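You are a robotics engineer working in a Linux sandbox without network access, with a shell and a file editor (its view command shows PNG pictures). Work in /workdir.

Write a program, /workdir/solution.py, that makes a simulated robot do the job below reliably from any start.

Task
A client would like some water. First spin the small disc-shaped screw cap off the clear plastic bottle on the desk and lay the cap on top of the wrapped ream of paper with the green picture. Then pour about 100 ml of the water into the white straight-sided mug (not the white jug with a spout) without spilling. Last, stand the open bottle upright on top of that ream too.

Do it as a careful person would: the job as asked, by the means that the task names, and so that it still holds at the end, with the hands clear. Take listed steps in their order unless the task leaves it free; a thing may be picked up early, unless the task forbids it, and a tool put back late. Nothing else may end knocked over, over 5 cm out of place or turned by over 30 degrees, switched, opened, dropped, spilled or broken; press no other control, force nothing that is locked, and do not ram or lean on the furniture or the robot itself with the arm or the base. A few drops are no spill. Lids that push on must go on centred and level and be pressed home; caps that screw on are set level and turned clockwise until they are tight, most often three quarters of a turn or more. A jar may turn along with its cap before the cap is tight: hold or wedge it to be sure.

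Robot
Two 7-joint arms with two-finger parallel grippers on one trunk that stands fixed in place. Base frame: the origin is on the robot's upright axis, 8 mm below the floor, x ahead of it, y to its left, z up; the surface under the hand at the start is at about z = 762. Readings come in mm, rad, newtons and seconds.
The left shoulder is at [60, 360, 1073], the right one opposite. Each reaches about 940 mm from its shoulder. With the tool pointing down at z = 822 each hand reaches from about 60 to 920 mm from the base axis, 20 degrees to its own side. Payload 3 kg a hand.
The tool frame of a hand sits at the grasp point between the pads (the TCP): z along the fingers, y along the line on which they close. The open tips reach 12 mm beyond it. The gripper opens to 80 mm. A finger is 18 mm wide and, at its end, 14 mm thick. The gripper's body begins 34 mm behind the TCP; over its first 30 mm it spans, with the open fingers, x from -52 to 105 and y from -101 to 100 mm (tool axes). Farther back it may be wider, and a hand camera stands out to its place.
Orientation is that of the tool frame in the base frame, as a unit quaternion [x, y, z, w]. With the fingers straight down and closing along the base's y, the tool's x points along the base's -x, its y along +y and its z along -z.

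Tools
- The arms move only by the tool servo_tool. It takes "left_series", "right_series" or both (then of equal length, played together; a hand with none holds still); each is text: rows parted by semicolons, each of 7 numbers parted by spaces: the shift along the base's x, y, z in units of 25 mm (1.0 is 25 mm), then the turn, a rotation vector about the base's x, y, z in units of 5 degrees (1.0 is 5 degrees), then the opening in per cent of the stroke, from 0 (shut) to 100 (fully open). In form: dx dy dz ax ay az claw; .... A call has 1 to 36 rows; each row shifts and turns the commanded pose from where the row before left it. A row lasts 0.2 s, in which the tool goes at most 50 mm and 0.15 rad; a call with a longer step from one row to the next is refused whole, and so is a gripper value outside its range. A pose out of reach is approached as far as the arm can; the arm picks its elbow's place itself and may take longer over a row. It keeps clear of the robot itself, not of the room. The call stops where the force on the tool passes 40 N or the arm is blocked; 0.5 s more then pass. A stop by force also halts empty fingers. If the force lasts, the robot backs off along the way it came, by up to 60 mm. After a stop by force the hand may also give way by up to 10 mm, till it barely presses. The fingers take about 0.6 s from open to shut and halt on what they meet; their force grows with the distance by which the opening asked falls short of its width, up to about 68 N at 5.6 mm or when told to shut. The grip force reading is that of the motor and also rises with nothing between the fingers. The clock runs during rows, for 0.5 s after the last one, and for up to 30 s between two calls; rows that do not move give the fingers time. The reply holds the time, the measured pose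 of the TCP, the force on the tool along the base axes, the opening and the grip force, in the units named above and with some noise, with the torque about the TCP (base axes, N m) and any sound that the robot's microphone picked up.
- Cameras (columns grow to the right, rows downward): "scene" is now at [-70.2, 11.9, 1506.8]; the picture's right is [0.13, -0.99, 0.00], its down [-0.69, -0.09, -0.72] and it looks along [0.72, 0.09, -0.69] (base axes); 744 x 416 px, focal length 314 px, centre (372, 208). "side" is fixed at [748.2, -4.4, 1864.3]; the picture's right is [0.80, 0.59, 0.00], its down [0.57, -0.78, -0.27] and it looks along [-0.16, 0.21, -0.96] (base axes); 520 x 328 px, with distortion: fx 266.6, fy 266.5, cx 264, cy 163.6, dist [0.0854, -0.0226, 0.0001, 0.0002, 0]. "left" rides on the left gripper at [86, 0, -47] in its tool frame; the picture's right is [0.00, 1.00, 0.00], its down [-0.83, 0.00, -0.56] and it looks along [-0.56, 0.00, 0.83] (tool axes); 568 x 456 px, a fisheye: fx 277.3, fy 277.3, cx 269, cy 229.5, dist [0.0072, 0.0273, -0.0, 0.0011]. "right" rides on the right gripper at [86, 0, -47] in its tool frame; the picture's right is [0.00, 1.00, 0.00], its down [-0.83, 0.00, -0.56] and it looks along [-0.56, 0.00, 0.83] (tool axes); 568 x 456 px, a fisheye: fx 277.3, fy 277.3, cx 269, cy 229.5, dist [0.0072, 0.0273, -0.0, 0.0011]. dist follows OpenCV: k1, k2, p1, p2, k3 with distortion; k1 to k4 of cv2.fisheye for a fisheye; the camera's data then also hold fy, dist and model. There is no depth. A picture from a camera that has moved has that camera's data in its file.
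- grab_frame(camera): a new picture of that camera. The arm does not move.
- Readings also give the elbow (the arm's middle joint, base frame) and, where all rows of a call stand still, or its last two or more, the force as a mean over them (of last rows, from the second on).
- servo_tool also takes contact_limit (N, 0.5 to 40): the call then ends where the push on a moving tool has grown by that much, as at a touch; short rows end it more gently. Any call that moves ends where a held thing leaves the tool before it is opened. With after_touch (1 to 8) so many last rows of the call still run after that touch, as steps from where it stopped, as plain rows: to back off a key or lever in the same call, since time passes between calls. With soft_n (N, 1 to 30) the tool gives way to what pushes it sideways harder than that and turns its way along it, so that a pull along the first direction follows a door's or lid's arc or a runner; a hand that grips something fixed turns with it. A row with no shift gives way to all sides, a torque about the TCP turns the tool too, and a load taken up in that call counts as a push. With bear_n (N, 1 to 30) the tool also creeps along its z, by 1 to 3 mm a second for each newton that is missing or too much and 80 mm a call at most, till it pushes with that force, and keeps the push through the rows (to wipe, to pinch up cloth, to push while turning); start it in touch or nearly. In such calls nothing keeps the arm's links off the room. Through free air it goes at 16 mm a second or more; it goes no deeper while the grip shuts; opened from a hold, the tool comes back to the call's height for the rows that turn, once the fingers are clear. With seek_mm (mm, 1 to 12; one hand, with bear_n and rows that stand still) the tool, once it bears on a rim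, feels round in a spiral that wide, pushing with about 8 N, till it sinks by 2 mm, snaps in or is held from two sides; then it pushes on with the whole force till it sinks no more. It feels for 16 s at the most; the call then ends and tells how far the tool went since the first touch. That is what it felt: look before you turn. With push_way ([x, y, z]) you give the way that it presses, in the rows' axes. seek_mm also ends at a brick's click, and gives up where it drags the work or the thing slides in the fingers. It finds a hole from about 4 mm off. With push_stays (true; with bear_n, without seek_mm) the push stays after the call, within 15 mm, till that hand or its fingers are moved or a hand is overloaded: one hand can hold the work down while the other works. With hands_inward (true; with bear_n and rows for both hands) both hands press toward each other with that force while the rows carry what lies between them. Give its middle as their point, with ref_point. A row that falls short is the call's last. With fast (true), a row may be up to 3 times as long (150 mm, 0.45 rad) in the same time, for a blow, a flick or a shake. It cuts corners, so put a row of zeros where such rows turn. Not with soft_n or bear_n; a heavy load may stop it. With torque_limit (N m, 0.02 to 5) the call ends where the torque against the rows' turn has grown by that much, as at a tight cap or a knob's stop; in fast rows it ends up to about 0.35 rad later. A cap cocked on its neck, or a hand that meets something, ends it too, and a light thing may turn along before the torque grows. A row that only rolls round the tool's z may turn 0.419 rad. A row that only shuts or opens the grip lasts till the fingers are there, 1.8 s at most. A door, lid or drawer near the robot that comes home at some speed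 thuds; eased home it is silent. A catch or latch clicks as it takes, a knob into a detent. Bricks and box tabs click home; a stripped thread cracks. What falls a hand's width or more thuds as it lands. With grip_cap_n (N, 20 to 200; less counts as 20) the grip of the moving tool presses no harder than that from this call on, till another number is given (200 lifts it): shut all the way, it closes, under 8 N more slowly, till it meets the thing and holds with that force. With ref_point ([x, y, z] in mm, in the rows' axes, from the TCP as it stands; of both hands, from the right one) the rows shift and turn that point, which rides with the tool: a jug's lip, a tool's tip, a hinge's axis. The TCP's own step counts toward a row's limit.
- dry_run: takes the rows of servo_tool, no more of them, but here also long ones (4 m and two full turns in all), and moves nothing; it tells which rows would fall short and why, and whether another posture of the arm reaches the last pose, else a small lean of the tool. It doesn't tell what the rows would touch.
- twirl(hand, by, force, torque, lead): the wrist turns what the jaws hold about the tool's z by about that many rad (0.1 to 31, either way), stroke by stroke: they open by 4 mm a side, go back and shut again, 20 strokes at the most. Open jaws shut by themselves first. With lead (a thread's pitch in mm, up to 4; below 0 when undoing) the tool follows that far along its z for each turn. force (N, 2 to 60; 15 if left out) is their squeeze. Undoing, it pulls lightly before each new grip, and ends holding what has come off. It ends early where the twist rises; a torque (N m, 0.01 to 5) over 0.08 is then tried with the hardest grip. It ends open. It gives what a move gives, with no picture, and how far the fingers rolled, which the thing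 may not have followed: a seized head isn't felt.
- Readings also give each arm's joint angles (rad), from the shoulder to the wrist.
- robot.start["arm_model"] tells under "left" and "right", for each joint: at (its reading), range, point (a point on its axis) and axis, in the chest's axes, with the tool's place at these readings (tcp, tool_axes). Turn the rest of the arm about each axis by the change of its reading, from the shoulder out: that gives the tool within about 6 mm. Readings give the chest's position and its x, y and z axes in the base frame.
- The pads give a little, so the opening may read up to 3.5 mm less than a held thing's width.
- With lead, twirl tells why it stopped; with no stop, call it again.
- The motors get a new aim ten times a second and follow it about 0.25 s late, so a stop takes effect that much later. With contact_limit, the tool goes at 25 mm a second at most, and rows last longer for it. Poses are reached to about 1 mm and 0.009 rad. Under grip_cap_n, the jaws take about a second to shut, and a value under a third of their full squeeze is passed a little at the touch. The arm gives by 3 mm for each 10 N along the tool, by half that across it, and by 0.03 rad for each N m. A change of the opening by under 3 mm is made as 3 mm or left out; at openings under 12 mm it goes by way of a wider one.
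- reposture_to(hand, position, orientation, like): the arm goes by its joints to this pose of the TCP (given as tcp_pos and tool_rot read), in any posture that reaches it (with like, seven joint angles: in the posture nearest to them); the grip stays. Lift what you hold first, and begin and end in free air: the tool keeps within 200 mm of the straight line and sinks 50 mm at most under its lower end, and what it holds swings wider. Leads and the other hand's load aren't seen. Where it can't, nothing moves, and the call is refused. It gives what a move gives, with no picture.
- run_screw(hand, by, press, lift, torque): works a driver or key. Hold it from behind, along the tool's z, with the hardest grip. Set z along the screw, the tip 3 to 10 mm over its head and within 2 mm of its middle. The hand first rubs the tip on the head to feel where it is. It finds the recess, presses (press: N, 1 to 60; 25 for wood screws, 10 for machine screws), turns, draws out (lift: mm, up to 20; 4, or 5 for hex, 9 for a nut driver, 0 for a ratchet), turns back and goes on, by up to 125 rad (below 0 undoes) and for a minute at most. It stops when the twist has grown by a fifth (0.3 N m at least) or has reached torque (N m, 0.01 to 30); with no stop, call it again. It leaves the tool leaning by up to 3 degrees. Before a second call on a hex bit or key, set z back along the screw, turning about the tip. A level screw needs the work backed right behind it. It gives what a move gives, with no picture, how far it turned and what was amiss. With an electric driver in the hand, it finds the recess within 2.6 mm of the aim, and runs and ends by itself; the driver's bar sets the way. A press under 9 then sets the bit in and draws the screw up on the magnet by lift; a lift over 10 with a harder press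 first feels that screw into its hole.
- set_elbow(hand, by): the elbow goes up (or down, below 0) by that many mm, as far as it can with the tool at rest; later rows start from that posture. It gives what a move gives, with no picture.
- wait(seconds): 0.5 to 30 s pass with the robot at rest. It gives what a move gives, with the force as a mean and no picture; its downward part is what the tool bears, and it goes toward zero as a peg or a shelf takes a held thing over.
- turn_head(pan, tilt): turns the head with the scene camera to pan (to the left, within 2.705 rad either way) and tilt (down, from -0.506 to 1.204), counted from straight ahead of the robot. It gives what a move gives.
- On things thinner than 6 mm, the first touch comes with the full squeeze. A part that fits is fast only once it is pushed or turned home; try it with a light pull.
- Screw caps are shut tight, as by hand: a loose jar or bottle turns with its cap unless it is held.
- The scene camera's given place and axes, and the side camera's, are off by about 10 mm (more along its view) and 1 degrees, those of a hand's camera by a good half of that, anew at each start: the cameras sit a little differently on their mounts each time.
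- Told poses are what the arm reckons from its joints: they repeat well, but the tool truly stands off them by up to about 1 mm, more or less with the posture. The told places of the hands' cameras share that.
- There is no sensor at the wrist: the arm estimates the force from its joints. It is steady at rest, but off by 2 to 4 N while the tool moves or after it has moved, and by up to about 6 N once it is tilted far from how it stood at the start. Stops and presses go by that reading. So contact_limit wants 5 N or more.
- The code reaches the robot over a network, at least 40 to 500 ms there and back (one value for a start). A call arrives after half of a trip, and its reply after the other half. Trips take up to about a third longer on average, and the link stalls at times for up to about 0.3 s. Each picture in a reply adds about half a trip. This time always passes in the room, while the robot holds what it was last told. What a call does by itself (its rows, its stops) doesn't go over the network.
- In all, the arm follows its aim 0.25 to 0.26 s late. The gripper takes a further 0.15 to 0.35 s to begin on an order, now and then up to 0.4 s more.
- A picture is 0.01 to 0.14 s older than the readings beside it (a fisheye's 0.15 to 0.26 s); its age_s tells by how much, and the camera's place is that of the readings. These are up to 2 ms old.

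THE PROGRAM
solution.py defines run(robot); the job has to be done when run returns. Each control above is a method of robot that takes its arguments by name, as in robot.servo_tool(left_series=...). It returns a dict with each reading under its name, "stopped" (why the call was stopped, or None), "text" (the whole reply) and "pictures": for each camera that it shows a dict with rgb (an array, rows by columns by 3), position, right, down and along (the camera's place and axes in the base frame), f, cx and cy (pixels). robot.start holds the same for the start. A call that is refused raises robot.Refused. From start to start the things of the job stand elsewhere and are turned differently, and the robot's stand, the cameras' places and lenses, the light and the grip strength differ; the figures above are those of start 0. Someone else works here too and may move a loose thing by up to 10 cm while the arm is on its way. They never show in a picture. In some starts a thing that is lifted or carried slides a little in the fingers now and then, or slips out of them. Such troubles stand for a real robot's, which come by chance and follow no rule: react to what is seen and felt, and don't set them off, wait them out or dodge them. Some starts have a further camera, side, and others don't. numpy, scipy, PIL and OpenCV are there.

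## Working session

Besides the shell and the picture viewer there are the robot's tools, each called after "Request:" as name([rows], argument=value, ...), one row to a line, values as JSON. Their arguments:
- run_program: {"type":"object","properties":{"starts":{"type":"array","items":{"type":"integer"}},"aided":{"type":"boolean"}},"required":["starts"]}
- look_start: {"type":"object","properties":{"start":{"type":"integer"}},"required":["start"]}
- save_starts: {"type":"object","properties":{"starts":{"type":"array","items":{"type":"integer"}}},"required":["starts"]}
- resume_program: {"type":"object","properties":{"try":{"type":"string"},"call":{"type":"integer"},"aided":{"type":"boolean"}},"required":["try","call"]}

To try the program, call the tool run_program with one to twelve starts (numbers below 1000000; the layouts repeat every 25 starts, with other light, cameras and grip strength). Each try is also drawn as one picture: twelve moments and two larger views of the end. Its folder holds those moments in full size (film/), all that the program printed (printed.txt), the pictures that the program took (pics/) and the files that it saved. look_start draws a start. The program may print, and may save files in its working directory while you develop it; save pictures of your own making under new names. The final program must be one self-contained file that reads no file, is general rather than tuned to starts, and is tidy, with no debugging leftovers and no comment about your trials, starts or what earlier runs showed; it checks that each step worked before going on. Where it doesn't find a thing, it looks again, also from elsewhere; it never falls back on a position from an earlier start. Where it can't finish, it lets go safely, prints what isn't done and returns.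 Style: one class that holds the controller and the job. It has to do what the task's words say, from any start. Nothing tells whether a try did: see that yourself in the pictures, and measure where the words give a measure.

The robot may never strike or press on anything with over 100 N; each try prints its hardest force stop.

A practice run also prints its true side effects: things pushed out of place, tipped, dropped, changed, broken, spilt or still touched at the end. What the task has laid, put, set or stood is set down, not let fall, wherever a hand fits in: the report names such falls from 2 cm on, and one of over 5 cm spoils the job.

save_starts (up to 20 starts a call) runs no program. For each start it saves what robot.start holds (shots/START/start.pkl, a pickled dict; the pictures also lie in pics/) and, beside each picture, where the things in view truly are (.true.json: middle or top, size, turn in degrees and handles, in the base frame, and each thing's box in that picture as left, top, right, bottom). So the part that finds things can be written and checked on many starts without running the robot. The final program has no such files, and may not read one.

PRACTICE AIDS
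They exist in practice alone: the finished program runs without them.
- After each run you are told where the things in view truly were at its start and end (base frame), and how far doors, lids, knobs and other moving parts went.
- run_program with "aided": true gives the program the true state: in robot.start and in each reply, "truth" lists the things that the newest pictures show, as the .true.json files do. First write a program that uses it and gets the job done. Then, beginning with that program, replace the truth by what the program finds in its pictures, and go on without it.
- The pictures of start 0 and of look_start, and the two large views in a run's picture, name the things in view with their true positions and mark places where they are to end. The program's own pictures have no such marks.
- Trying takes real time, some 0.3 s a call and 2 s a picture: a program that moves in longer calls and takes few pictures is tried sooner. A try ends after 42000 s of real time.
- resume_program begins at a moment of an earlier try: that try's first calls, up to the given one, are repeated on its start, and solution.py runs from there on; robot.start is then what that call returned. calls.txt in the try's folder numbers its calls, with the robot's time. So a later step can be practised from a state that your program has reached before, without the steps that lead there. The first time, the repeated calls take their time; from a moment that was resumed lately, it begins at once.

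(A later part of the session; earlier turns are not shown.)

Request:
run_program(starts=[212,213,214,215,216,217,218,219,220,221,222,223])

```text
start 212: the program ran to its end; ended at 258 s after 112 calls; force stops 0; side effects: none; picture: runs/032_start212/film.png
truly, at the start (base frame, mm): water bottle middle [633.0, 296.0, 861.0], turned -135.0 degrees; paper ream middle [759.0, -39.0, 788.0], turned -97.0 degrees; mug middle [572.0, 122.0, 809.0], turned -95.0 degrees; lid middle [633.0, 296.0, 957.0], turned -135.0 degrees; computer monitor power key middle [533.0, 630.0, 912.0], slid to -0.0 (shut 0.0, open 2.0); computer monitor middle [807.0, 706.0, 1043.0], turned 19.0 degrees; home buying leaflet middle [650.0, 661.0, 762.0], its own corners [[618.0, 786.0, 762.0], [544.0, 589.0, 762.0], [682.0, 537.0, 762.0], [756.0, 733.0, 762.0]], 100% lying open
truly, at the end (base frame, mm): water bottle middle [749.0, -25.0, 913.0], turned -124.0 degrees; paper ream middle [759.0, -39.0, 788.0], turned -97.0 degrees; mug middle [572.0, 122.0, 809.0], turned -95.0 degrees; lid middle [726.0, 58.0, 820.0], turned -154.0 degrees; paper napkin middle [508.0, -391.0, 764.0], its own corners [[427.0, -305.0, 756.0], [398.0, -429.0, 759.0], [592.0, -472.0, 762.0], [619.0, -361.0, 764.0]], 97% lying open; paper slip middle [716.0, -323.0, 762.0], its own corners [[694.0, -284.0, 762.0], [687.0, -358.0, 762.0], [737.0, -363.0, 762.0], [744.0, -288.0, 762.0]], 100% lying open; milk jug middle [935.0, -90.0, 812.0], turned 85.0 degrees; pen middle [682.0, -569.0, 767.0], turned -101.0 degrees; fee adding machine middle [1032.0, 262.0, 772.0], turned 77.0 degrees; notary seal press lever middle [1134.0, -33.0, 1013.0], turned to -0.0 degrees (shut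 0.0, open 52.0); notary seal press middle [1111.0, -31.0, 852.0], turned 85.0 degrees
truly, parts that move: computer monitor power key slides from 0 (shut) to 2 (open) mm: -0 at the start, -0 to -0 on the way, -0 at the end; fee adding machine one key slides from 0 (shut) to 2 (open) mm: -0 at the start, -0 to -0 on the way, -0 at the end; fee adding machine two key slides from 0 (shut) to 2 (open) mm: -0 at the start, -0 to -0 on the way, -0 at the end; fee adding machine three key slides from 0 (shut) to 2 (open) mm: -0 at the start, -0 to -0 on the way, -0 at the end; fee adding machine reset key slides from 0 (shut) to 2 (open) mm: -0 at the start, -0 to -0 on the way, -0 at the end; notary seal press lever turns from 0 (shut) to 52 (open) degrees: -0 at the start, -0 to -0 on the way, -0 at the end; fee adding machine four key slides from 0 (shut) to 2 (open) mm: -0 at the start, -0 to -0 on the way, -0 at the end; fee adding machine five key slides from 0 (shut) to 2 (open) mm: -0 at the start, -0 to -0 on the way, -0 at the end
Poured about 95 ml.
The job is done.

start 213: the program ran to its end; ended at 259 s after 112 calls; force stops 0; side effects: none; picture: runs/032_start213/film.png
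truly, at the start (base frame, mm): water bottle middle [648.0, 223.0, 857.0], turned -134.0 degrees; paper ream middle [786.0, -107.0, 784.0], turned -96.0 degrees; mug middle [593.0, 47.0, 805.0], turned -94.0 degrees; lid middle [648.0, 223.0, 953.0], turned -134.0 degrees; computer monitor power key middle [538.0, 555.0, 908.0], slid to -0.0 (shut 0.0, open 2.0); home buying leaflet middle [654.0, 589.0, 758.0], its own corners [[618.0, 712.0, 758.0], [550.0, 514.0, 758.0], [690.0, 466.0, 758.0], [758.0, 664.0, 758.0]], 100% lying open
truly, at the end (base frame, mm): water bottle middle [762.0, -77.0, 909.0], turned -132.0 degrees; paper ream middle [786.0, -107.0, 784.0], turned -96.0 degrees; mug middle [593.0, 47.0, 805.0], turned -94.0 degrees; lid middle [736.0, -2.0, 816.0], turned -149.0 degrees; paper napkin middle [545.0, -467.0, 760.0], its own corners [[462.0, -383.0, 752.0], [436.0, -508.0, 755.0], [632.0, -546.0, 758.0], [655.0, -433.0, 760.0]], 97% lying open; paper slip middle [751.0, -393.0, 758.0], its own corners [[728.0, -354.0, 758.0], [724.0, -429.0, 758.0], [774.0, -432.0, 758.0], [778.0, -357.0, 758.0]], 100% lying open; milk jug middle [963.0, -153.0, 808.0], turned 86.0 degrees; fee adding machine one key middle [1036.0, 165.0, 781.0], slid to -0.0 (shut 0.0, open 2.0); fee adding machine two key middle [1041.0, 186.0, 781.0], slid to -0.0 (shut 0.0, open 2.0); fee adding machine four key middle [1055.0, 161.0, 781.0], slid to -0.0 (shut 0.0, open 2.0); fee adding machine three key middle [1045.0, 206.0, 781.0], slid to -0.0 (shut 0.0, open 2.0); fee adding machine five key middle [1060.0, 182.0, 781.0], slid to -0.0 (shut 0.0, open 2.0); fee adding machine seven key middle [1074.0, 157.0, 781.0], slid to -0.0 (shut 0.0, open 2.0); fee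 adding machine middle [1048.0, 202.0, 768.0], turned 78.0 degrees; fee adding machine six key middle [1064.0, 202.0, 781.0], slid to -0.0 (shut 0.0, open 2.0); fee adding machine eight key middle [1078.0, 178.0, 781.0], slid to -0.0 (shut 0.0, open 2.0)
truly, parts that move: computer monitor power key slides from 0 (shut) to 2 (open) mm: -0 at the start, -0 to -0 on the way, -0 at the end; fee adding machine one key slides from 0 (shut) to 2 (open) mm: -0 at the start, -0 to -0 on the way, -0 at the end; fee adding machine two key slides from 0 (shut) to 2 (open) mm: -0 at the start, -0 to -0 on the way, -0 at the end; fee adding machine three key slides from 0 (shut) to 2 (open) mm: -0 at the start, -0 to -0 on the way, -0 at the end; fee adding machine reset key slides from 0 (shut) to 2 (open) mm: -0 at the start, -0 to -0 on the way, -0 at the end; fee adding machine four key slides from 0 (shut) to 2 (open) mm: -0 at the start, -0 to -0 on the way, -0 at the end; fee adding machine five key slides from 0 (shut) to 2 (open) mm: -0 at the start, -0 to -0 on the way, -0 at the end; fee adding machine seven key slides from 0 (shut) to 2 (open) mm: -0 at the start, -0 to -0 on the way, -0 at the end
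Poured about 99 ml.
The job is done.

start 214: the program ran to its end; ended at 280 s after 112 calls; force stops 0; side effects: none; picture: runs/032_start214/film.png
truly, at the start (base frame, mm): water bottle middle [665.0, 358.0, 869.0], turned -123.0 degrees; paper ream middle [858.0, 57.0, 796.0], turned -85.0 degrees; mug middle [641.0, 175.0, 817.0], turned -83.0 degrees; computer monitor power key middle [498.0, 665.0, 920.0], slid to -0.0 (shut 0.0, open 2.0); lid middle [665.0, 358.0, 965.0], turned -123.0 degrees
truly, at the end (base frame, mm): water bottle middle [833.0, 79.0, 921.0], turned -108.0 degrees; paper ream middle [858.0, 57.0, 796.0], turned -85.0 degrees; mug middle [641.0, 175.0, 817.0], turned -83.0 degrees; lid middle [792.0, 155.0, 828.0], turned -140.0 degrees; paper napkin middle [685.0, -340.0, 772.0], its own corners [[588.0, -272.0, 764.0], [585.0, -399.0, 766.0], [785.0, -402.0, 770.0], [787.0, -287.0, 772.0]], 97% lying open; milk jug middle [1041.0, 43.0, 820.0], turned 97.0 degrees; fee adding machine one key middle [1057.0, 369.0, 792.0], slid to -0.0 (shut 0.0, open 2.0); fee adding machine two key middle [1058.0, 390.0, 792.0], slid to -0.0 (shut 0.0, open 2.0); fee adding machine four key middle [1076.0, 369.0, 792.0], slid to -0.0 (shut 0.0, open 2.0); fee adding machine three key middle [1058.0, 411.0, 792.0], slid to -0.0 (shut 0.0, open 2.0); fee adding machine five key middle [1077.0, 390.0, 792.0], slid to -0.0 (shut 0.0, open 2.0); fee adding machine seven key middle [1096.0, 368.0, 792.0], slid to -0.0 (shut 0.0, open 2.0); fee adding machine middle [1062.0, 408.0, 780.0], turned 89.0 degrees; fee adding machine six key middle [1077.0, 411.0, 792.0], slid to -0.0 (shut 0.0, open 2.0); fee adding machine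 eight key middle [1096.0, 389.0, 792.0], slid to -0.0 (shut 0.0, open 2.0); fee adding machine clear key middle [1115.0, 368.0, 792.0], slid to -0.0 (shut 0.0, open 2.0)
truly, parts that move: computer monitor power key slides from 0 (shut) to 2 (open) mm: -0 at the start, -0 to -0 on the way, -0 at the end; fee adding machine one key slides from 0 (shut) to 2 (open) mm: -0 at the start, -0 to -0 on the way, -0 at the end; fee adding machine two key slides from 0 (shut) to 2 (open) mm: -0 at the start, -0 to -0 on the way, -0 at the end; fee adding machine three key slides from 0 (shut) to 2 (open) mm: -0 at the start, -0 to -0 on the way, -0 at the end; fee adding machine reset key slides from 0 (shut) to 2 (open) mm: -0 at the start, -0 to -0 on the way, -0 at the end; fee adding machine four key slides from 0 (shut) to 2 (open) mm: -0 at the start, -0 to -0 on the way, -0 at the end; fee adding machine five key slides from 0 (shut) to 2 (open) mm: -0 at the start, -0 to -0 on the way, -0 at the end; fee adding machine seven key slides from 0 (shut) to 2 (open) mm: -0 at the start, -0 to -0 on the way, -0 at the end
Poured about 99 ml.
The job is done.

start 215: the program ran to its end; ended at 249 s after 112 calls; force stops 0; side effects: none; picture: runs/032_start215/film.png
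truly, at the start (base frame, mm): water bottle middle [632.0, 235.0, 864.0], turned -133.0 degrees; paper ream middle [772.0, -94.0, 791.0], turned -95.0 degrees; mug middle [578.0, 58.0, 812.0], turned -93.0 degrees; lid middle [632.0, 235.0, 960.0], turned -133.0 degrees; computer monitor power key middle [519.0, 565.0, 915.0], slid to -0.0 (shut 0.0, open 2.0); computer monitor middle [789.0, 652.0, 1046.0], turned 21.0 degrees
truly, at the end (base frame, mm): water bottle middle [746.0, -77.0, 916.0], turned -118.0 degrees; paper ream middle [772.0, -94.0, 791.0], turned -95.0 degrees; mug middle [578.0, 58.0, 812.0], turned -93.0 degrees; lid middle [735.0, 0.0, 823.0], turned -149.0 degrees; paper napkin middle [535.0, -456.0, 767.0], its own corners [[450.0, -374.0, 759.0], [426.0, -498.0, 761.0], [623.0, -534.0, 765.0], [644.0, -422.0, 767.0]], 97% lying open; paper slip middle [740.0, -381.0, 765.0], its own corners [[717.0, -342.0, 765.0], [713.0, -417.0, 765.0], [763.0, -419.0, 765.0], [767.0, -344.0, 765.0]], 100% lying open; milk jug middle [950.0, -139.0, 815.0], turned 87.0 degrees; fee adding machine one key middle [1020.0, 180.0, 787.0], slid to -0.0 (shut 0.0, open 2.0); fee adding machine two key middle [1024.0, 201.0, 787.0], slid to -0.0 (shut 0.0, open 2.0); fee adding machine four key middle [1039.0, 176.0, 787.0], slid to -0.0 (shut 0.0, open 2.0); fee adding machine three key middle [1028.0, 221.0, 787.0], slid to -0.0 (shut 0.0, open 2.0); fee adding machine five key middle [1043.0, 197.0, 787.0], slid to -0.0 (shut 0.0, open 2.0); fee adding machine seven key middle [1058.0, 173.0, 787.0], slid to -0.0 (shut 0.0, open 2.0); fee adding machine middle [1032.0, 218.0, 775.0], turned 79.0 degrees; fee adding machine six key middle [1047.0, 218.0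, 787.0], slid to -0.0 (shut 0.0, open 2.0); fee adding machine eight key middle [1062.0, 193.0, 787.0], slid to -0.0 (shut 0.0, open 2.0)
truly, parts that move: computer monitor power key slides from 0 (shut) to 2 (open) mm: -0 at the start, -0 to -0 on the way, -0 at the end; fee adding machine one key slides from 0 (shut) to 2 (open) mm: -0 at the start, -0 to -0 on the way, -0 at the end; fee adding machine two key slides from 0 (shut) to 2 (open) mm: -0 at the start, -0 to -0 on the way, -0 at the end; fee adding machine three key slides from 0 (shut) to 2 (open) mm: -0 at the start, -0 to -0 on the way, -0 at the end; fee adding machine reset key slides from 0 (shut) to 2 (open) mm: -0 at the start, -0 to -0 on the way, -0 at the end; fee adding machine four key slides from 0 (shut) to 2 (open) mm: -0 at the start, -0 to -0 on the way, -0 at the end; notary seal press lever turns from 0 (shut) to 52 (open) degrees: -0 at the start, -0 to -0 on the way, -0 at the end; fee adding machine five key slides from 0 (shut) to 2 (open) mm: -0 at the start, -0 to -0 on the way, -0 at the end
Poured about 97 ml.
The job is done.

start 216: the program ran to its end; ended at 292 s after 112 calls; force stops 0; side effects: none; picture: runs/032_start216/film.png
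truly, at the start (base frame, mm): water bottle middle [728.0, 339.0, 852.0], turned -131.0 degrees; paper ream middle [879.0, 14.0, 779.0], turned -93.0 degrees; mug middle [680.0, 160.0, 800.0], turned -91.0 degrees; lid middle [728.0, 339.0, 948.0], turned -131.0 degrees; computer monitor power key middle [605.0, 665.0, 903.0], slid to -0.0 (shut 0.0, open 2.0)
truly, at the end (base frame, mm): water bottle middle [853.0, 35.0, 904.0], turned -117.0 degrees; paper ream middle [879.0, 14.0, 779.0], turned -93.0 degrees; mug middle [680.0, 160.0, 800.0], turned -91.0 degrees; lid middle [829.0, 116.0, 811.0], turned -147.0 degrees; paper napkin middle [653.0, -356.0, 755.0], its own corners [[566.0, -275.0, 747.0], [546.0, -401.0, 750.0], [743.0, -431.0, 753.0], [761.0, -317.0, 755.0]], 97% lying open; milk jug middle [1058.0, -25.0, 803.0], turned 89.0 degrees; fee adding machine one key middle [1118.0, 296.0, 776.0], slid to -0.0 (shut 0.0, open 2.0); fee adding machine two key middle [1122.0, 317.0, 776.0], slid to -0.0 (shut 0.0, open 2.0); fee adding machine four key middle [1137.0, 293.0, 776.0], slid to -0.0 (shut 0.0, open 2.0); fee adding machine three key middle [1125.0, 337.0, 776.0], slid to -0.0 (shut 0.0, open 2.0); fee adding machine five key middle [1141.0, 313.0, 776.0], slid to -0.0 (shut 0.0, open 2.0); fee adding machine seven key middle [1156.0, 290.0, 776.0], slid to -0.0 (shut 0.0, open 2.0); fee adding machine middle [1129.0, 334.0, 763.0], turned 81.0 degrees; fee adding machine six key middle [1144.0, 334.0, 776.0], slid to -0.0 (shut 0.0, open 2.0); fee adding machine eight key middle [1160.0, 310.0, 776.0], slid to -0.0 (shut 0.0, open 2.0); fee adding machine clear key middle [1176.0, 287.0, 776.0], slid to -0.0 (shut 0.0, open 2.0)
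truly, parts that move: computer monitor power key slides from 0 (shut) to 2 (open) mm: -0 at the start, -0 to -0 on the way, -0 at the end; fee adding machine one key slides from 0 (shut) to 2 (open) mm: -0 at the start, -0 to -0 on the way, -0 at the end; fee adding machine two key slides from 0 (shut) to 2 (open) mm: -0 at the start, -0 to -0 on the way, -0 at the end; fee adding machine three key slides from 0 (shut) to 2 (open) mm: -0 at the start, -0 to -0 on the way, -0 at the end; fee adding machine reset key slides from 0 (shut) to 2 (open) mm: -0 at the start, -0 to -0 on the way, -0 at the end; fee adding machine four key slides from 0 (shut) to 2 (open) mm: -0 at the start, -0 to -0 on the way, -0 at the end; fee adding machine five key slides from 0 (shut) to 2 (open) mm: -0 at the start, -0 to -0 on the way, -0 at the end; fee adding machine seven key slides from 0 (shut) to 2 (open) mm: -0 at the start, -0 to -0 on the way, -0 at the end
Poured about 103 ml.
The job is done.

start 217: the program ran to its end; ended at 280 s after 112 calls; force stops 0; side effects: none; picture: runs/032_start217/film.png
truly, at the start (base frame, mm): water bottle middle [582.0, 437.0, 860.0], turned 34.0 degrees; paper ream middle [845.0, 39.0, 787.0], turned -80.0 degrees; mug middle [822.0, 298.0, 808.0], turned -9.0 degrees; lid middle [582.0, 437.0, 956.0], turned 34.0 degrees; computer monitor power key middle [551.0, 668.0, 911.0], slid to -0.0 (shut 0.0, open 2.0)
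truly, at the end (base frame, mm): water bottle middle [819.0, 45.0, 912.0], turned 38.0 degrees; paper ream middle [845.0, 39.0, 787.0], turned -80.0 degrees; mug middle [822.0, 298.0, 808.0], turned -9.0 degrees; lid middle [783.0, 124.0, 819.0], turned 7.0 degrees; paper napkin middle [667.0, -347.0, 763.0], its own corners [[574.0, -273.0, 755.0], [563.0, -399.0, 758.0], [762.0, -416.0, 761.0], [772.0, -301.0, 763.0]], 97% lying open; milk jug middle [1049.0, 10.0, 811.0], turned 93.0 degrees; fee adding machine middle [1095.0, 372.0, 771.0], turned 85.0 degrees
truly, parts that move: computer monitor power key slides from 0 (shut) to 2 (open) mm: -0 at the start, -0 to -0 on the way, -0 at the end; fee adding machine one key slides from 0 (shut) to 2 (open) mm: -0 at the start, -0 to -0 on the way, -0 at the end; fee adding machine two key slides from 0 (shut) to 2 (open) mm: -0 at the start, -0 to -0 on the way, -0 at the end; fee adding machine four key slides from 0 (shut) to 2 (open) mm: -0 at the start, -0 to -0 on the way, -0 at the end; fee adding machine three key slides from 0 (shut) to 2 (open) mm: -0 at the start, -0 to -0 on the way, -0 at the end; fee adding machine five key slides from 0 (shut) to 2 (open) mm: -0 at the start, -0 to -0 on the way, -0 at the end; fee adding machine seven key slides from 0 (shut) to 2 (open) mm: -0 at the start, -0 to -0 on the way, -0 at the end; fee adding machine six key slides from 0 (shut) to 2 (open) mm: -0 at the start, -0 to -0 on the way, -0 at the end
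Poured about 104 ml.
The job is done.

start 218: the program ran to its end; ended at 266 s after 112 calls; force stops 0; side effects: none; picture: runs/032_start218/film.png
truly, at the start (base frame, mm): water bottle middle [830.0, 137.0, 863.0], turned 31.0 degrees; paper ream middle [832.0, -109.0, 790.0], turned -95.0 degrees; mug middle [692.0, 135.0, 811.0], turned 110.0 degrees; computer monitor power key middle [582.0, 551.0, 914.0], slid to -0.0 (shut 0.0, open 2.0); lid middle [830.0, 137.0, 959.0], turned 31.0 degrees; computer monitor middle [852.0, 636.0, 1045.0], turned 21.0 degrees
truly, at the end (base frame, mm): water bottle middle [807.0, -81.0, 915.0], turned 50.0 degrees; paper ream middle [832.0, -109.0, 790.0], turned -95.0 degrees; mug middle [692.0, 135.0, 811.0], turned 110.0 degrees; lid middle [786.0, -2.0, 822.0], turned 23.0 degrees; paper napkin middle [593.0, -471.0, 766.0], its own corners [[509.0, -387.0, 758.0], [485.0, -512.0, 761.0], [681.0, -549.0, 764.0], [703.0, -436.0, 766.0]], 97% lying open; milk jug middle [1010.0, -155.0, 814.0], turned 87.0 degrees; fee adding machine one key middle [1081.0, 164.0, 787.0], slid to -0.0 (shut 0.0, open 2.0); fee adding machine two key middle [1086.0, 184.0, 787.0], slid to -0.0 (shut 0.0, open 2.0); fee adding machine four key middle [1100.0, 160.0, 787.0], slid to -0.0 (shut 0.0, open 2.0); paper slip middle [799.0, -396.0, 764.0], its own corners [[776.0, -357.0, 764.0], [771.0, -432.0, 764.0], [821.0, -435.0, 764.0], [826.0, -360.0, 764.0]], 100% lying open; fee adding machine three key middle [1090.0, 205.0, 787.0], slid to -0.0 (shut 0.0, open 2.0); fee adding machine five key middle [1105.0, 181.0, 787.0], slid to -0.0 (shut 0.0, open 2.0); fee adding machine seven key middle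 [1119.0, 156.0, 787.0], slid to -0.0 (shut 0.0, open 2.0); fee adding machine middle [1093.0, 201.0, 774.0], turned 79.0 degrees; fee adding machine six key middle [1109.0, 201.0, 787.0], slid to -0.0 (shut 0.0, open 2.0); fee adding machine eight key middle [1123.0, 177.0, 787.0], slid to -0.0 (shut 0.0, open 2.0)
truly, parts that move: computer monitor power key slides from 0 (shut) to 2 (open) mm: -0 at the start, -0 to -0 on the way, -0 at the end; fee adding machine one key slides from 0 (shut) to 2 (open) mm: -0 at the start, -0 to -0 on the way, -0 at the end; fee adding machine two key slides from 0 (shut) to 2 (open) mm: -0 at the start, -0 to -0 on the way, -0 at the end; fee adding machine three key slides from 0 (shut) to 2 (open) mm: -0 at the start, -0 to -0 on the way, -0 at the end; fee adding machine four key slides from 0 (shut) to 2 (open) mm: -0 at the start, -0 to -0 on the way, -0 at the end; fee adding machine five key slides from 0 (shut) to 2 (open) mm: -0 at the start, -0 to -0 on the way, -0 at the end; fee adding machine six key slides from 0 (shut) to 2 (open) mm: -0 at the start, -0 to -0 on the way, -0 at the end; fee adding machine reset key slides from 0 (shut) to 2 (open) mm: -0 at the start, -0 to -0 on the way, -0 at the end
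Poured about 97 ml.
The job is done.

start 219: the program ran to its end; ended at 256 s after 112 calls; force stops 0; side effects: none; picture: runs/032_start219/film.png
truly, at the start (base frame, mm): water bottle middle [774.0, 309.0, 863.0], turned 152.0 degrees; paper ream middle [873.0, 47.0, 790.0], turned -86.0 degrees; mug middle [630.0, 216.0, 811.0], turned -169.0 degrees; lid middle [774.0, 309.0, 959.0], turned 152.0 degrees; paper napkin middle [694.0, -346.0, 766.0], its own corners [[597.0, -277.0, 758.0], [593.0, -404.0, 760.0], [792.0, -410.0, 764.0], [796.0, -295.0, 766.0]], 97% lying open; paper slip middle [885.0, -241.0, 764.0], its own corners [[856.0, -206.0, 764.0], [864.0, -280.0, 764.0], [913.0, -275.0, 764.0], [906.0, -201.0, 764.0]], 100% lying open; computer monitor power key middle [524.0, 661.0, 914.0], slid to -0.0 (shut 0.0, open 2.0)
truly, at the end (base frame, mm): water bottle middle [851.0, 61.0, 915.0], turned 178.0 degrees; paper ream middle [873.0, 47.0, 790.0], turned -86.0 degrees; mug middle [630.0, 216.0, 811.0], turned -169.0 degrees; lid middle [812.0, 144.0, 822.0], turned 141.0 degrees; paper napkin middle [694.0, -346.0, 766.0], its own corners [[597.0, -277.0, 758.0], [593.0, -404.0, 760.0], [792.0, -410.0, 764.0], [796.0, -295.0, 766.0]], 97% lying open; milk jug middle [1056.0, 30.0, 814.0], turned 96.0 degrees; fee adding machine seven key middle [1116.0, 354.0, 787.0], slid to -0.0 (shut 0.0, open 2.0); fee adding machine middle [1083.0, 395.0, 774.0], turned 88.0 degrees; notary seal press lever middle [1240.0, 124.0, 1015.0], turned to -0.0 degrees (shut 0.0, open 52.0); fee adding machine reset key middle [1085.0, 433.0, 787.0], slid to -0.0 (shut 0.0, open 2.0); notary seal press middle [1217.0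, 121.0, 854.0], turned 96.0 degrees
truly, parts that move: computer monitor power key slides from 0 (shut) to 2 (open) mm: -0 at the start, -0 to -0 on the way, -0 at the end; fee adding machine one key slides from 0 (shut) to 2 (open) mm: -0 at the start, -0 to -0 on the way, -0 at the end; fee adding machine two key slides from 0 (shut) to 2 (open) mm: -0 at the start, -0 to -0 on the way, -0 at the end; fee adding machine three key slides from 0 (shut) to 2 (open) mm: -0 at the start, -0 to -0 on the way, -0 at the end; fee adding machine four key slides from 0 (shut) to 2 (open) mm: -0 at the start, -0 to -0 on the way, -0 at the end; fee adding machine five key slides from 0 (shut) to 2 (open) mm: -0 at the start, -0 to -0 on the way, -0 at the end; fee adding machine reset key slides from 0 (shut) to 2 (open) mm: -0 at the start, -0 to -0 on the way, -0 at the end; fee adding machine six key slides from 0 (shut) to 2 (open) mm: -0 at the start, -0 to -0 on the way, -0 at the end
Poured about 97 ml.
The job is done.

start 220: the program ran to its end; ended at 296 s after 112 calls; force stops 0; side effects: none; picture: runs/032_start220/film.png
truly, at the start (base frame, mm): water bottle middle [608.0, 326.0, 861.0], turned -132.0 degrees; paper ream middle [754.0, 0.0, 788.0], turned -94.0 degrees; mug middle [557.0, 149.0, 810.0], turned -92.0 degrees; lid middle [608.0, 326.0, 958.0], turned -132.0 degrees; computer monitor power key middle [489.0, 654.0, 912.0], slid to -0.0 (shut 0.0, open 2.0); computer monitor middle [758.0, 746.0, 1043.0], turned 23.0 degrees
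truly, at the end (base frame, mm): water bottle middle [752.0, 5.0, 913.0], turned -122.0 degrees; paper ream middle [754.0, 0.0, 788.0], turned -94.0 degrees; mug middle [557.0, 149.0, 810.0], turned -92.0 degrees; lid middle [713.0, 94.0, 820.0], turned -151.0 degrees; paper napkin middle [524.0, -367.0, 764.0], its own corners [[438.0, -285.0, 757.0], [416.0, -411.0, 759.0], [613.0, -443.0, 763.0], [633.0, -330.0, 765.0]], 97% lying open; milk jug middle [933.0, -41.0, 812.0], turned 88.0 degrees; paper slip middle [728.0, -287.0, 762.0], its own corners [[704.0, -249.0, 762.0], [701.0, -324.0, 762.0], [751.0, -325.0, 762.0], [754.0, -250.0, 762.0]], 100% lying open; pen middle [708.0, -534.0, 767.0], turned -98.0 degrees; notary seal press lever middle [1127.0, 27.0, 1013.0], turned to -0.0 degrees (shut 0.0, open 52.0); fee adding machine middle [1008.0, 316.0, 772.0], turned 80.0 degrees; notary seal press middle [1104.0, 28.0, 852.0], turned 88.0 degrees; notary seal press ram middle [1126.0, 27.0, 838.0], slid to -0.0 (shut 0.0, open 37.0)
truly, parts that move: computer monitor power key slides from 0 (shut) to 2 (open) mm: -0 at the start, -0 to -0 on the way, -0 at the end; fee adding machine one key slides from 0 (shut) to 2 (open) mm: -0 at the start, -0 to -0 on the way, -0 at the end; fee adding machine two key slides from 0 (shut) to 2 (open) mm: -0 at the start, -0 to -0 on the way, -0 at the end; fee adding machine three key slides from 0 (shut) to 2 (open) mm: -0 at the start, -0 to -0 on the way, -0 at the end; fee adding machine reset key slides from 0 (shut) to 2 (open) mm: -0 at the start, -0 to -0 on the way, -0 at the end; fee adding machine four key slides from 0 (shut) to 2 (open) mm: -0 at the start, -0 to -0 on the way, -0 at the end; notary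 seal press lever turns from 0 (shut) to 52 (open) degrees: -0 at the start, -0 to -0 on the way, -0 at the end; fee adding machine five key slides from 0 (shut) to 2 (open) mm: -0 at the start, -0 to -0 on the way, -0 at the end
Poured about 96 ml.
The job is done.

start 221: the program ran to its end; ended at 246 s after 112 calls; force stops 0; side effects: none; picture: runs/032_start221/film.png
truly, at the start (base frame, mm): water bottle middle [658.0, 237.0, 869.0], turned -131.0 degrees; paper ream middle [808.0, -88.0, 796.0], turned -93.0 degrees; mug middle [609.0, 58.0, 817.0], turned -91.0 degrees; lid middle [658.0, 237.0, 965.0], turned -131.0 degrees; computer monitor power key middle [535.0, 563.0, 920.0], slid to -0.0 (shut 0.0, open 2.0)
truly, at the end (base frame, mm): water bottle middle [785.0, -69.0, 921.0], turned -115.0 degrees; paper ream middle [808.0, -88.0, 796.0], turned -93.0 degrees; mug middle [609.0, 58.0, 817.0], turned -91.0 degrees; lid middle [755.0, 17.0, 828.0], turned -146.0 degrees; paper napkin middle [581.0, -457.0, 772.0], its own corners [[494.0, -377.0, 764.0], [474.0, -503.0, 767.0], [671.0, -533.0, 770.0], [690.0, -419.0, 772.0]], 97% lying open; milk jug middle [987.0, -127.0, 820.0], turned 89.0 degrees; fee adding machine one key middle [1048.0, 193.0, 793.0], slid to -0.0 (shut 0.0, open 2.0); paper slip middle [784.0, -376.0, 770.0], its own corners [[760.0, -337.0, 770.0], [758.0, -412.0, 770.0], [808.0, -414.0, 770.0], [810.0, -339.0, 770.0]], 100% lying open; fee adding machine two key middle [1051.0, 214.0, 793.0], slid to -0.0 (shut 0.0, open 2.0); fee adding machine four key middle [1067.0, 190.0, 793.0], slid to -0.0 (shut 0.0, open 2.0); fee adding machine three key middle [1055.0, 235.0, 793.0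], slid to -0.0 (shut 0.0, open 2.0); fee adding machine five key middle [1070.0, 211.0, 793.0], slid to -0.0 (shut 0.0, open 2.0); fee adding machine seven key middle [1086.0, 187.0, 793.0], slid to -0.0 (shut 0.0, open 2.0); fee adding machine middle [1058.0, 231.0, 780.0], turned 81.0 degrees; fee adding machine six key middle [1074.0, 231.0, 793.0], slid to -0.0 (shut 0.0, open 2.0); fee adding machine eight key middle [1089.0, 208.0, 793.0], slid to -0.0 (shut 0.0, open 2.0)
truly, parts that move: computer monitor power key slides from 0 (shut) to 2 (open) mm: -0 at the start, -0 to -0 on the way, -0 at the end; fee adding machine one key slides from 0 (shut) to 2 (open) mm: -0 at the start, -0 to -0 on the way, -0 at the end; fee adding machine two key slides from 0 (shut) to 2 (open) mm: -0 at the start, -0 to -0 on the way, -0 at the end; fee adding machine three key slides from 0 (shut) to 2 (open) mm: -0 at the start, -0 to -0 on the way, -0 at the end; fee adding machine reset key slides from 0 (shut) to 2 (open) mm: -0 at the start, -0 to -0 on the way, -0 at the end; fee adding machine four key slides from 0 (shut) to 2 (open) mm: -0 at the start, -0 to -0 on the way, -0 at the end; fee adding machine five key slides from 0 (shut) to 2 (open) mm: -0 at the start, -0 to -0 on the way, -0 at the end; fee adding machine seven key slides from 0 (shut) to 2 (open) mm: -0 at the start, -0 to -0 on the way, -0 at the end
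Poured about 103 ml.
The job is done.

start 222: the program ran to its end; ended at 261 s after 112 calls; force stops 0; side effects: none; picture: runs/032_start222/film.png
truly, at the start (base frame, mm): water bottle middle [653.0, 333.0, 854.0], turned -129.0 degrees; paper ream middle [816.0, 14.0, 781.0], turned -91.0 degrees; mug middle [611.0, 153.0, 803.0], turned -89.0 degrees; lid middle [653.0, 333.0, 951.0], turned -129.0 degrees; computer monitor power key middle [518.0, 654.0, 905.0], slid to -0.0 (shut 0.0, open 2.0); computer monitor middle [781.0, 759.0, 1036.0], turned 25.0 degrees
truly, at the end (base frame, mm): water bottle middle [788.0, 23.0, 906.0], turned -117.0 degrees; paper ream middle [816.0, 14.0, 781.0], turned -91.0 degrees; mug middle [611.0, 153.0, 803.0], turned -89.0 degrees; lid middle [769.0, 108.0, 813.0], turned -146.0 degrees; paper napkin middle [604.0, -364.0, 757.0], its own corners [[514.0, -287.0, 750.0], [499.0, -413.0, 752.0], [697.0, -436.0, 755.0], [711.0, -321.0, 758.0]], 97% lying open; milk jug middle [996.0, -18.0, 805.0], turned 91.0 degrees; paper slip middle [804.0, -274.0, 755.0], its own corners [[778.0, -237.0, 755.0], [779.0, -312.0, 755.0], [829.0, -311.0, 755.0], [828.0, -236.0, 755.0]], 100% lying open; fee adding machine middle [1053.0, 343.0, 765.0], turned 83.0 degrees; notary seal press lever middle [1187.0, 60.0, 1006.0], turned to -0.0 degrees (shut 0.0, open 52.0); pen middle [797.0, -521.0, 760.0], turned -95.0 degrees
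truly, parts that move: computer monitor power key slides from 0 (shut) to 2 (open) mm: -0 at the start, -0 to -0 on the way, -0 at the end; fee adding machine one key slides from 0 (shut) to 2 (open) mm: -0 at the start, -0 to -0 on the way, -0 at the end; fee adding machine two key slides from 0 (shut) to 2 (open) mm: -0 at the start, -0 to -0 on the way, -0 at the end; fee adding machine three key slides from 0 (shut) to 2 (open) mm: -0 at the start, -0 to -0 on the way, -0 at the end; fee adding machine reset key slides from 0 (shut) to 2 (open) mm: -0 at the start, -0 to -0 on the way, -0 at the end; fee adding machine four key slides from 0 (shut) to 2 (open) mm: -0 at the start, -0 to -0 on the way, -0 at the end; notary seal press lever turns from 0 (shut) to 52 (open) degrees: -0 at the start, -0 to -0 on the way, -0 at the end; fee adding machine five key slides from 0 (shut) to 2 (open) mm: -0 at the start, -0 to -0 on the way, -0 at the end
Poured about 96 ml.
The job is done.

start 223: the program ran to its end; ended at 264 s after 112 calls; force stops 0; side effects: none; picture: runs/032_start223/film.png
truly, at the start (base frame, mm): water bottle middle [796.0, 68.0, 853.0], turned -95.0 degrees; paper ream middle [715.0, -195.0, 780.0], turned 83.0 degrees; mug middle [500.0, 137.0, 802.0], turned -123.0 degrees; computer monitor power key middle [514.0, 530.0, 904.0], slid to -0.0 (shut 0.0, open 2.0); lid middle [796.0, 68.0, 950.0], turned -95.0 degrees; computer monitor middle [790.0, 598.0, 1035.0], turned 18.0 degrees; home buying leaflet middle [631.0, 557.0, 755.0], its own corners [[603.0, 683.0, 755.0], [523.0, 488.0, 755.0], [660.0, 432.0, 755.0], [740.0, 626.0, 754.0]], 100% lying open; parking card middle [802.0, 483.0, 755.0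], turned 3.0 degrees; milk jug middle [896.0, -202.0, 804.0], turned 83.0 degrees; paper slip middle [670.0, -429.0, 755.0], its own corners [[649.0, -388.0, 755.0], [640.0, -463.0, 755.0], [690.0, -469.0, 755.0], [699.0, -395.0, 755.0]], 100% lying open
truly, at the end (base frame, mm): water bottle middle [697.0, -171.0, 905.0], turned -78.0 degrees; paper ream middle [715.0, -195.0, 780.0], turned 83.0 degrees; mug middle [500.0, 137.0, 802.0], turned -123.0 degrees; lid middle [668.0, -88.0, 812.0], turned -110.0 degrees; paper napkin middle [460.0, -490.0, 756.0], its own corners [[381.0, -402.0, 749.0], [349.0, -525.0, 751.0], [542.0, -574.0, 755.0], [571.0, -463.0, 757.0]], 97% lying open; paper slip middle [670.0, -429.0, 755.0], its own corners [[649.0, -388.0, 755.0], [640.0, -463.0, 755.0], [690.0, -469.0, 755.0], [699.0, -395.0, 755.0]], 100% lying open; milk jug middle [896.0, -202.0, 804.0], turned 83.0 degrees; notary seal press lever middle [1095.0, -151.0, 1005.0], turned to -0.0 degrees (shut 0.0, open 52.0); pen middle [629.0, -673.0, 760.0], turned -103.0 degrees; notary seal press middle [1073.0, -148.0, 844.0], turned 83.0 degrees; fee adding machine middle [1002.0, 148.0, 764.0], turned 75.0 degrees; notary seal press ram middle [1094.0, -150.0, 831.0], slid to -0.0 (shut 0.0, open 37.0)
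truly, parts that move: computer monitor power key slides from 0 (shut) to 2 (open) mm: -0 at the start, -0 to -0 on the way, -0 at the end; fee adding machine one key slides from 0 (shut) to 2 (open) mm: -0 at the start, -0 to -0 on the way, -0 at the end; fee adding machine two key slides from 0 (shut) to 2 (open) mm: -0 at the start, -0 to -0 on the way, -0 at the end; fee adding machine four key slides from 0 (shut) to 2 (open) mm: -0 at the start, -0 to -0 on the way, -0 at the end; fee adding machine three key slides from 0 (shut) to 2 (open) mm: -0 at the start, -0 to -0 on the way, -0 at the end; fee adding machine five key slides from 0 (shut) to 2 (open) mm: -0 at the start, -0 to -0 on the way, -0 at the end; fee adding machine six key slides from 0 (shut) to 2 (open) mm: -0 at the start, -0 to -0 on the way, -0 at the end; fee adding machine eight key slides from 0 (shut) to 2 (open) mm: -0 at the start, -0 to -0 on the way, -0 at the end
Poured about 95 ml.
The job is done.
```

```bash
cd /workdir && cmp main.py solution.py && echo same && wc -l solution.py && grep -nE "truth|open\(|pickle|imwrite|\.save\(" solution.py; ls runs | tail -14
```

```text
same
890 solution.py
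030_start203
031_start203
032_start212
032_start213
032_start214
032_start215
032_start216
032_start217
032_start218
032_start219
032_start220
032_start221
032_start222
032_start223
```

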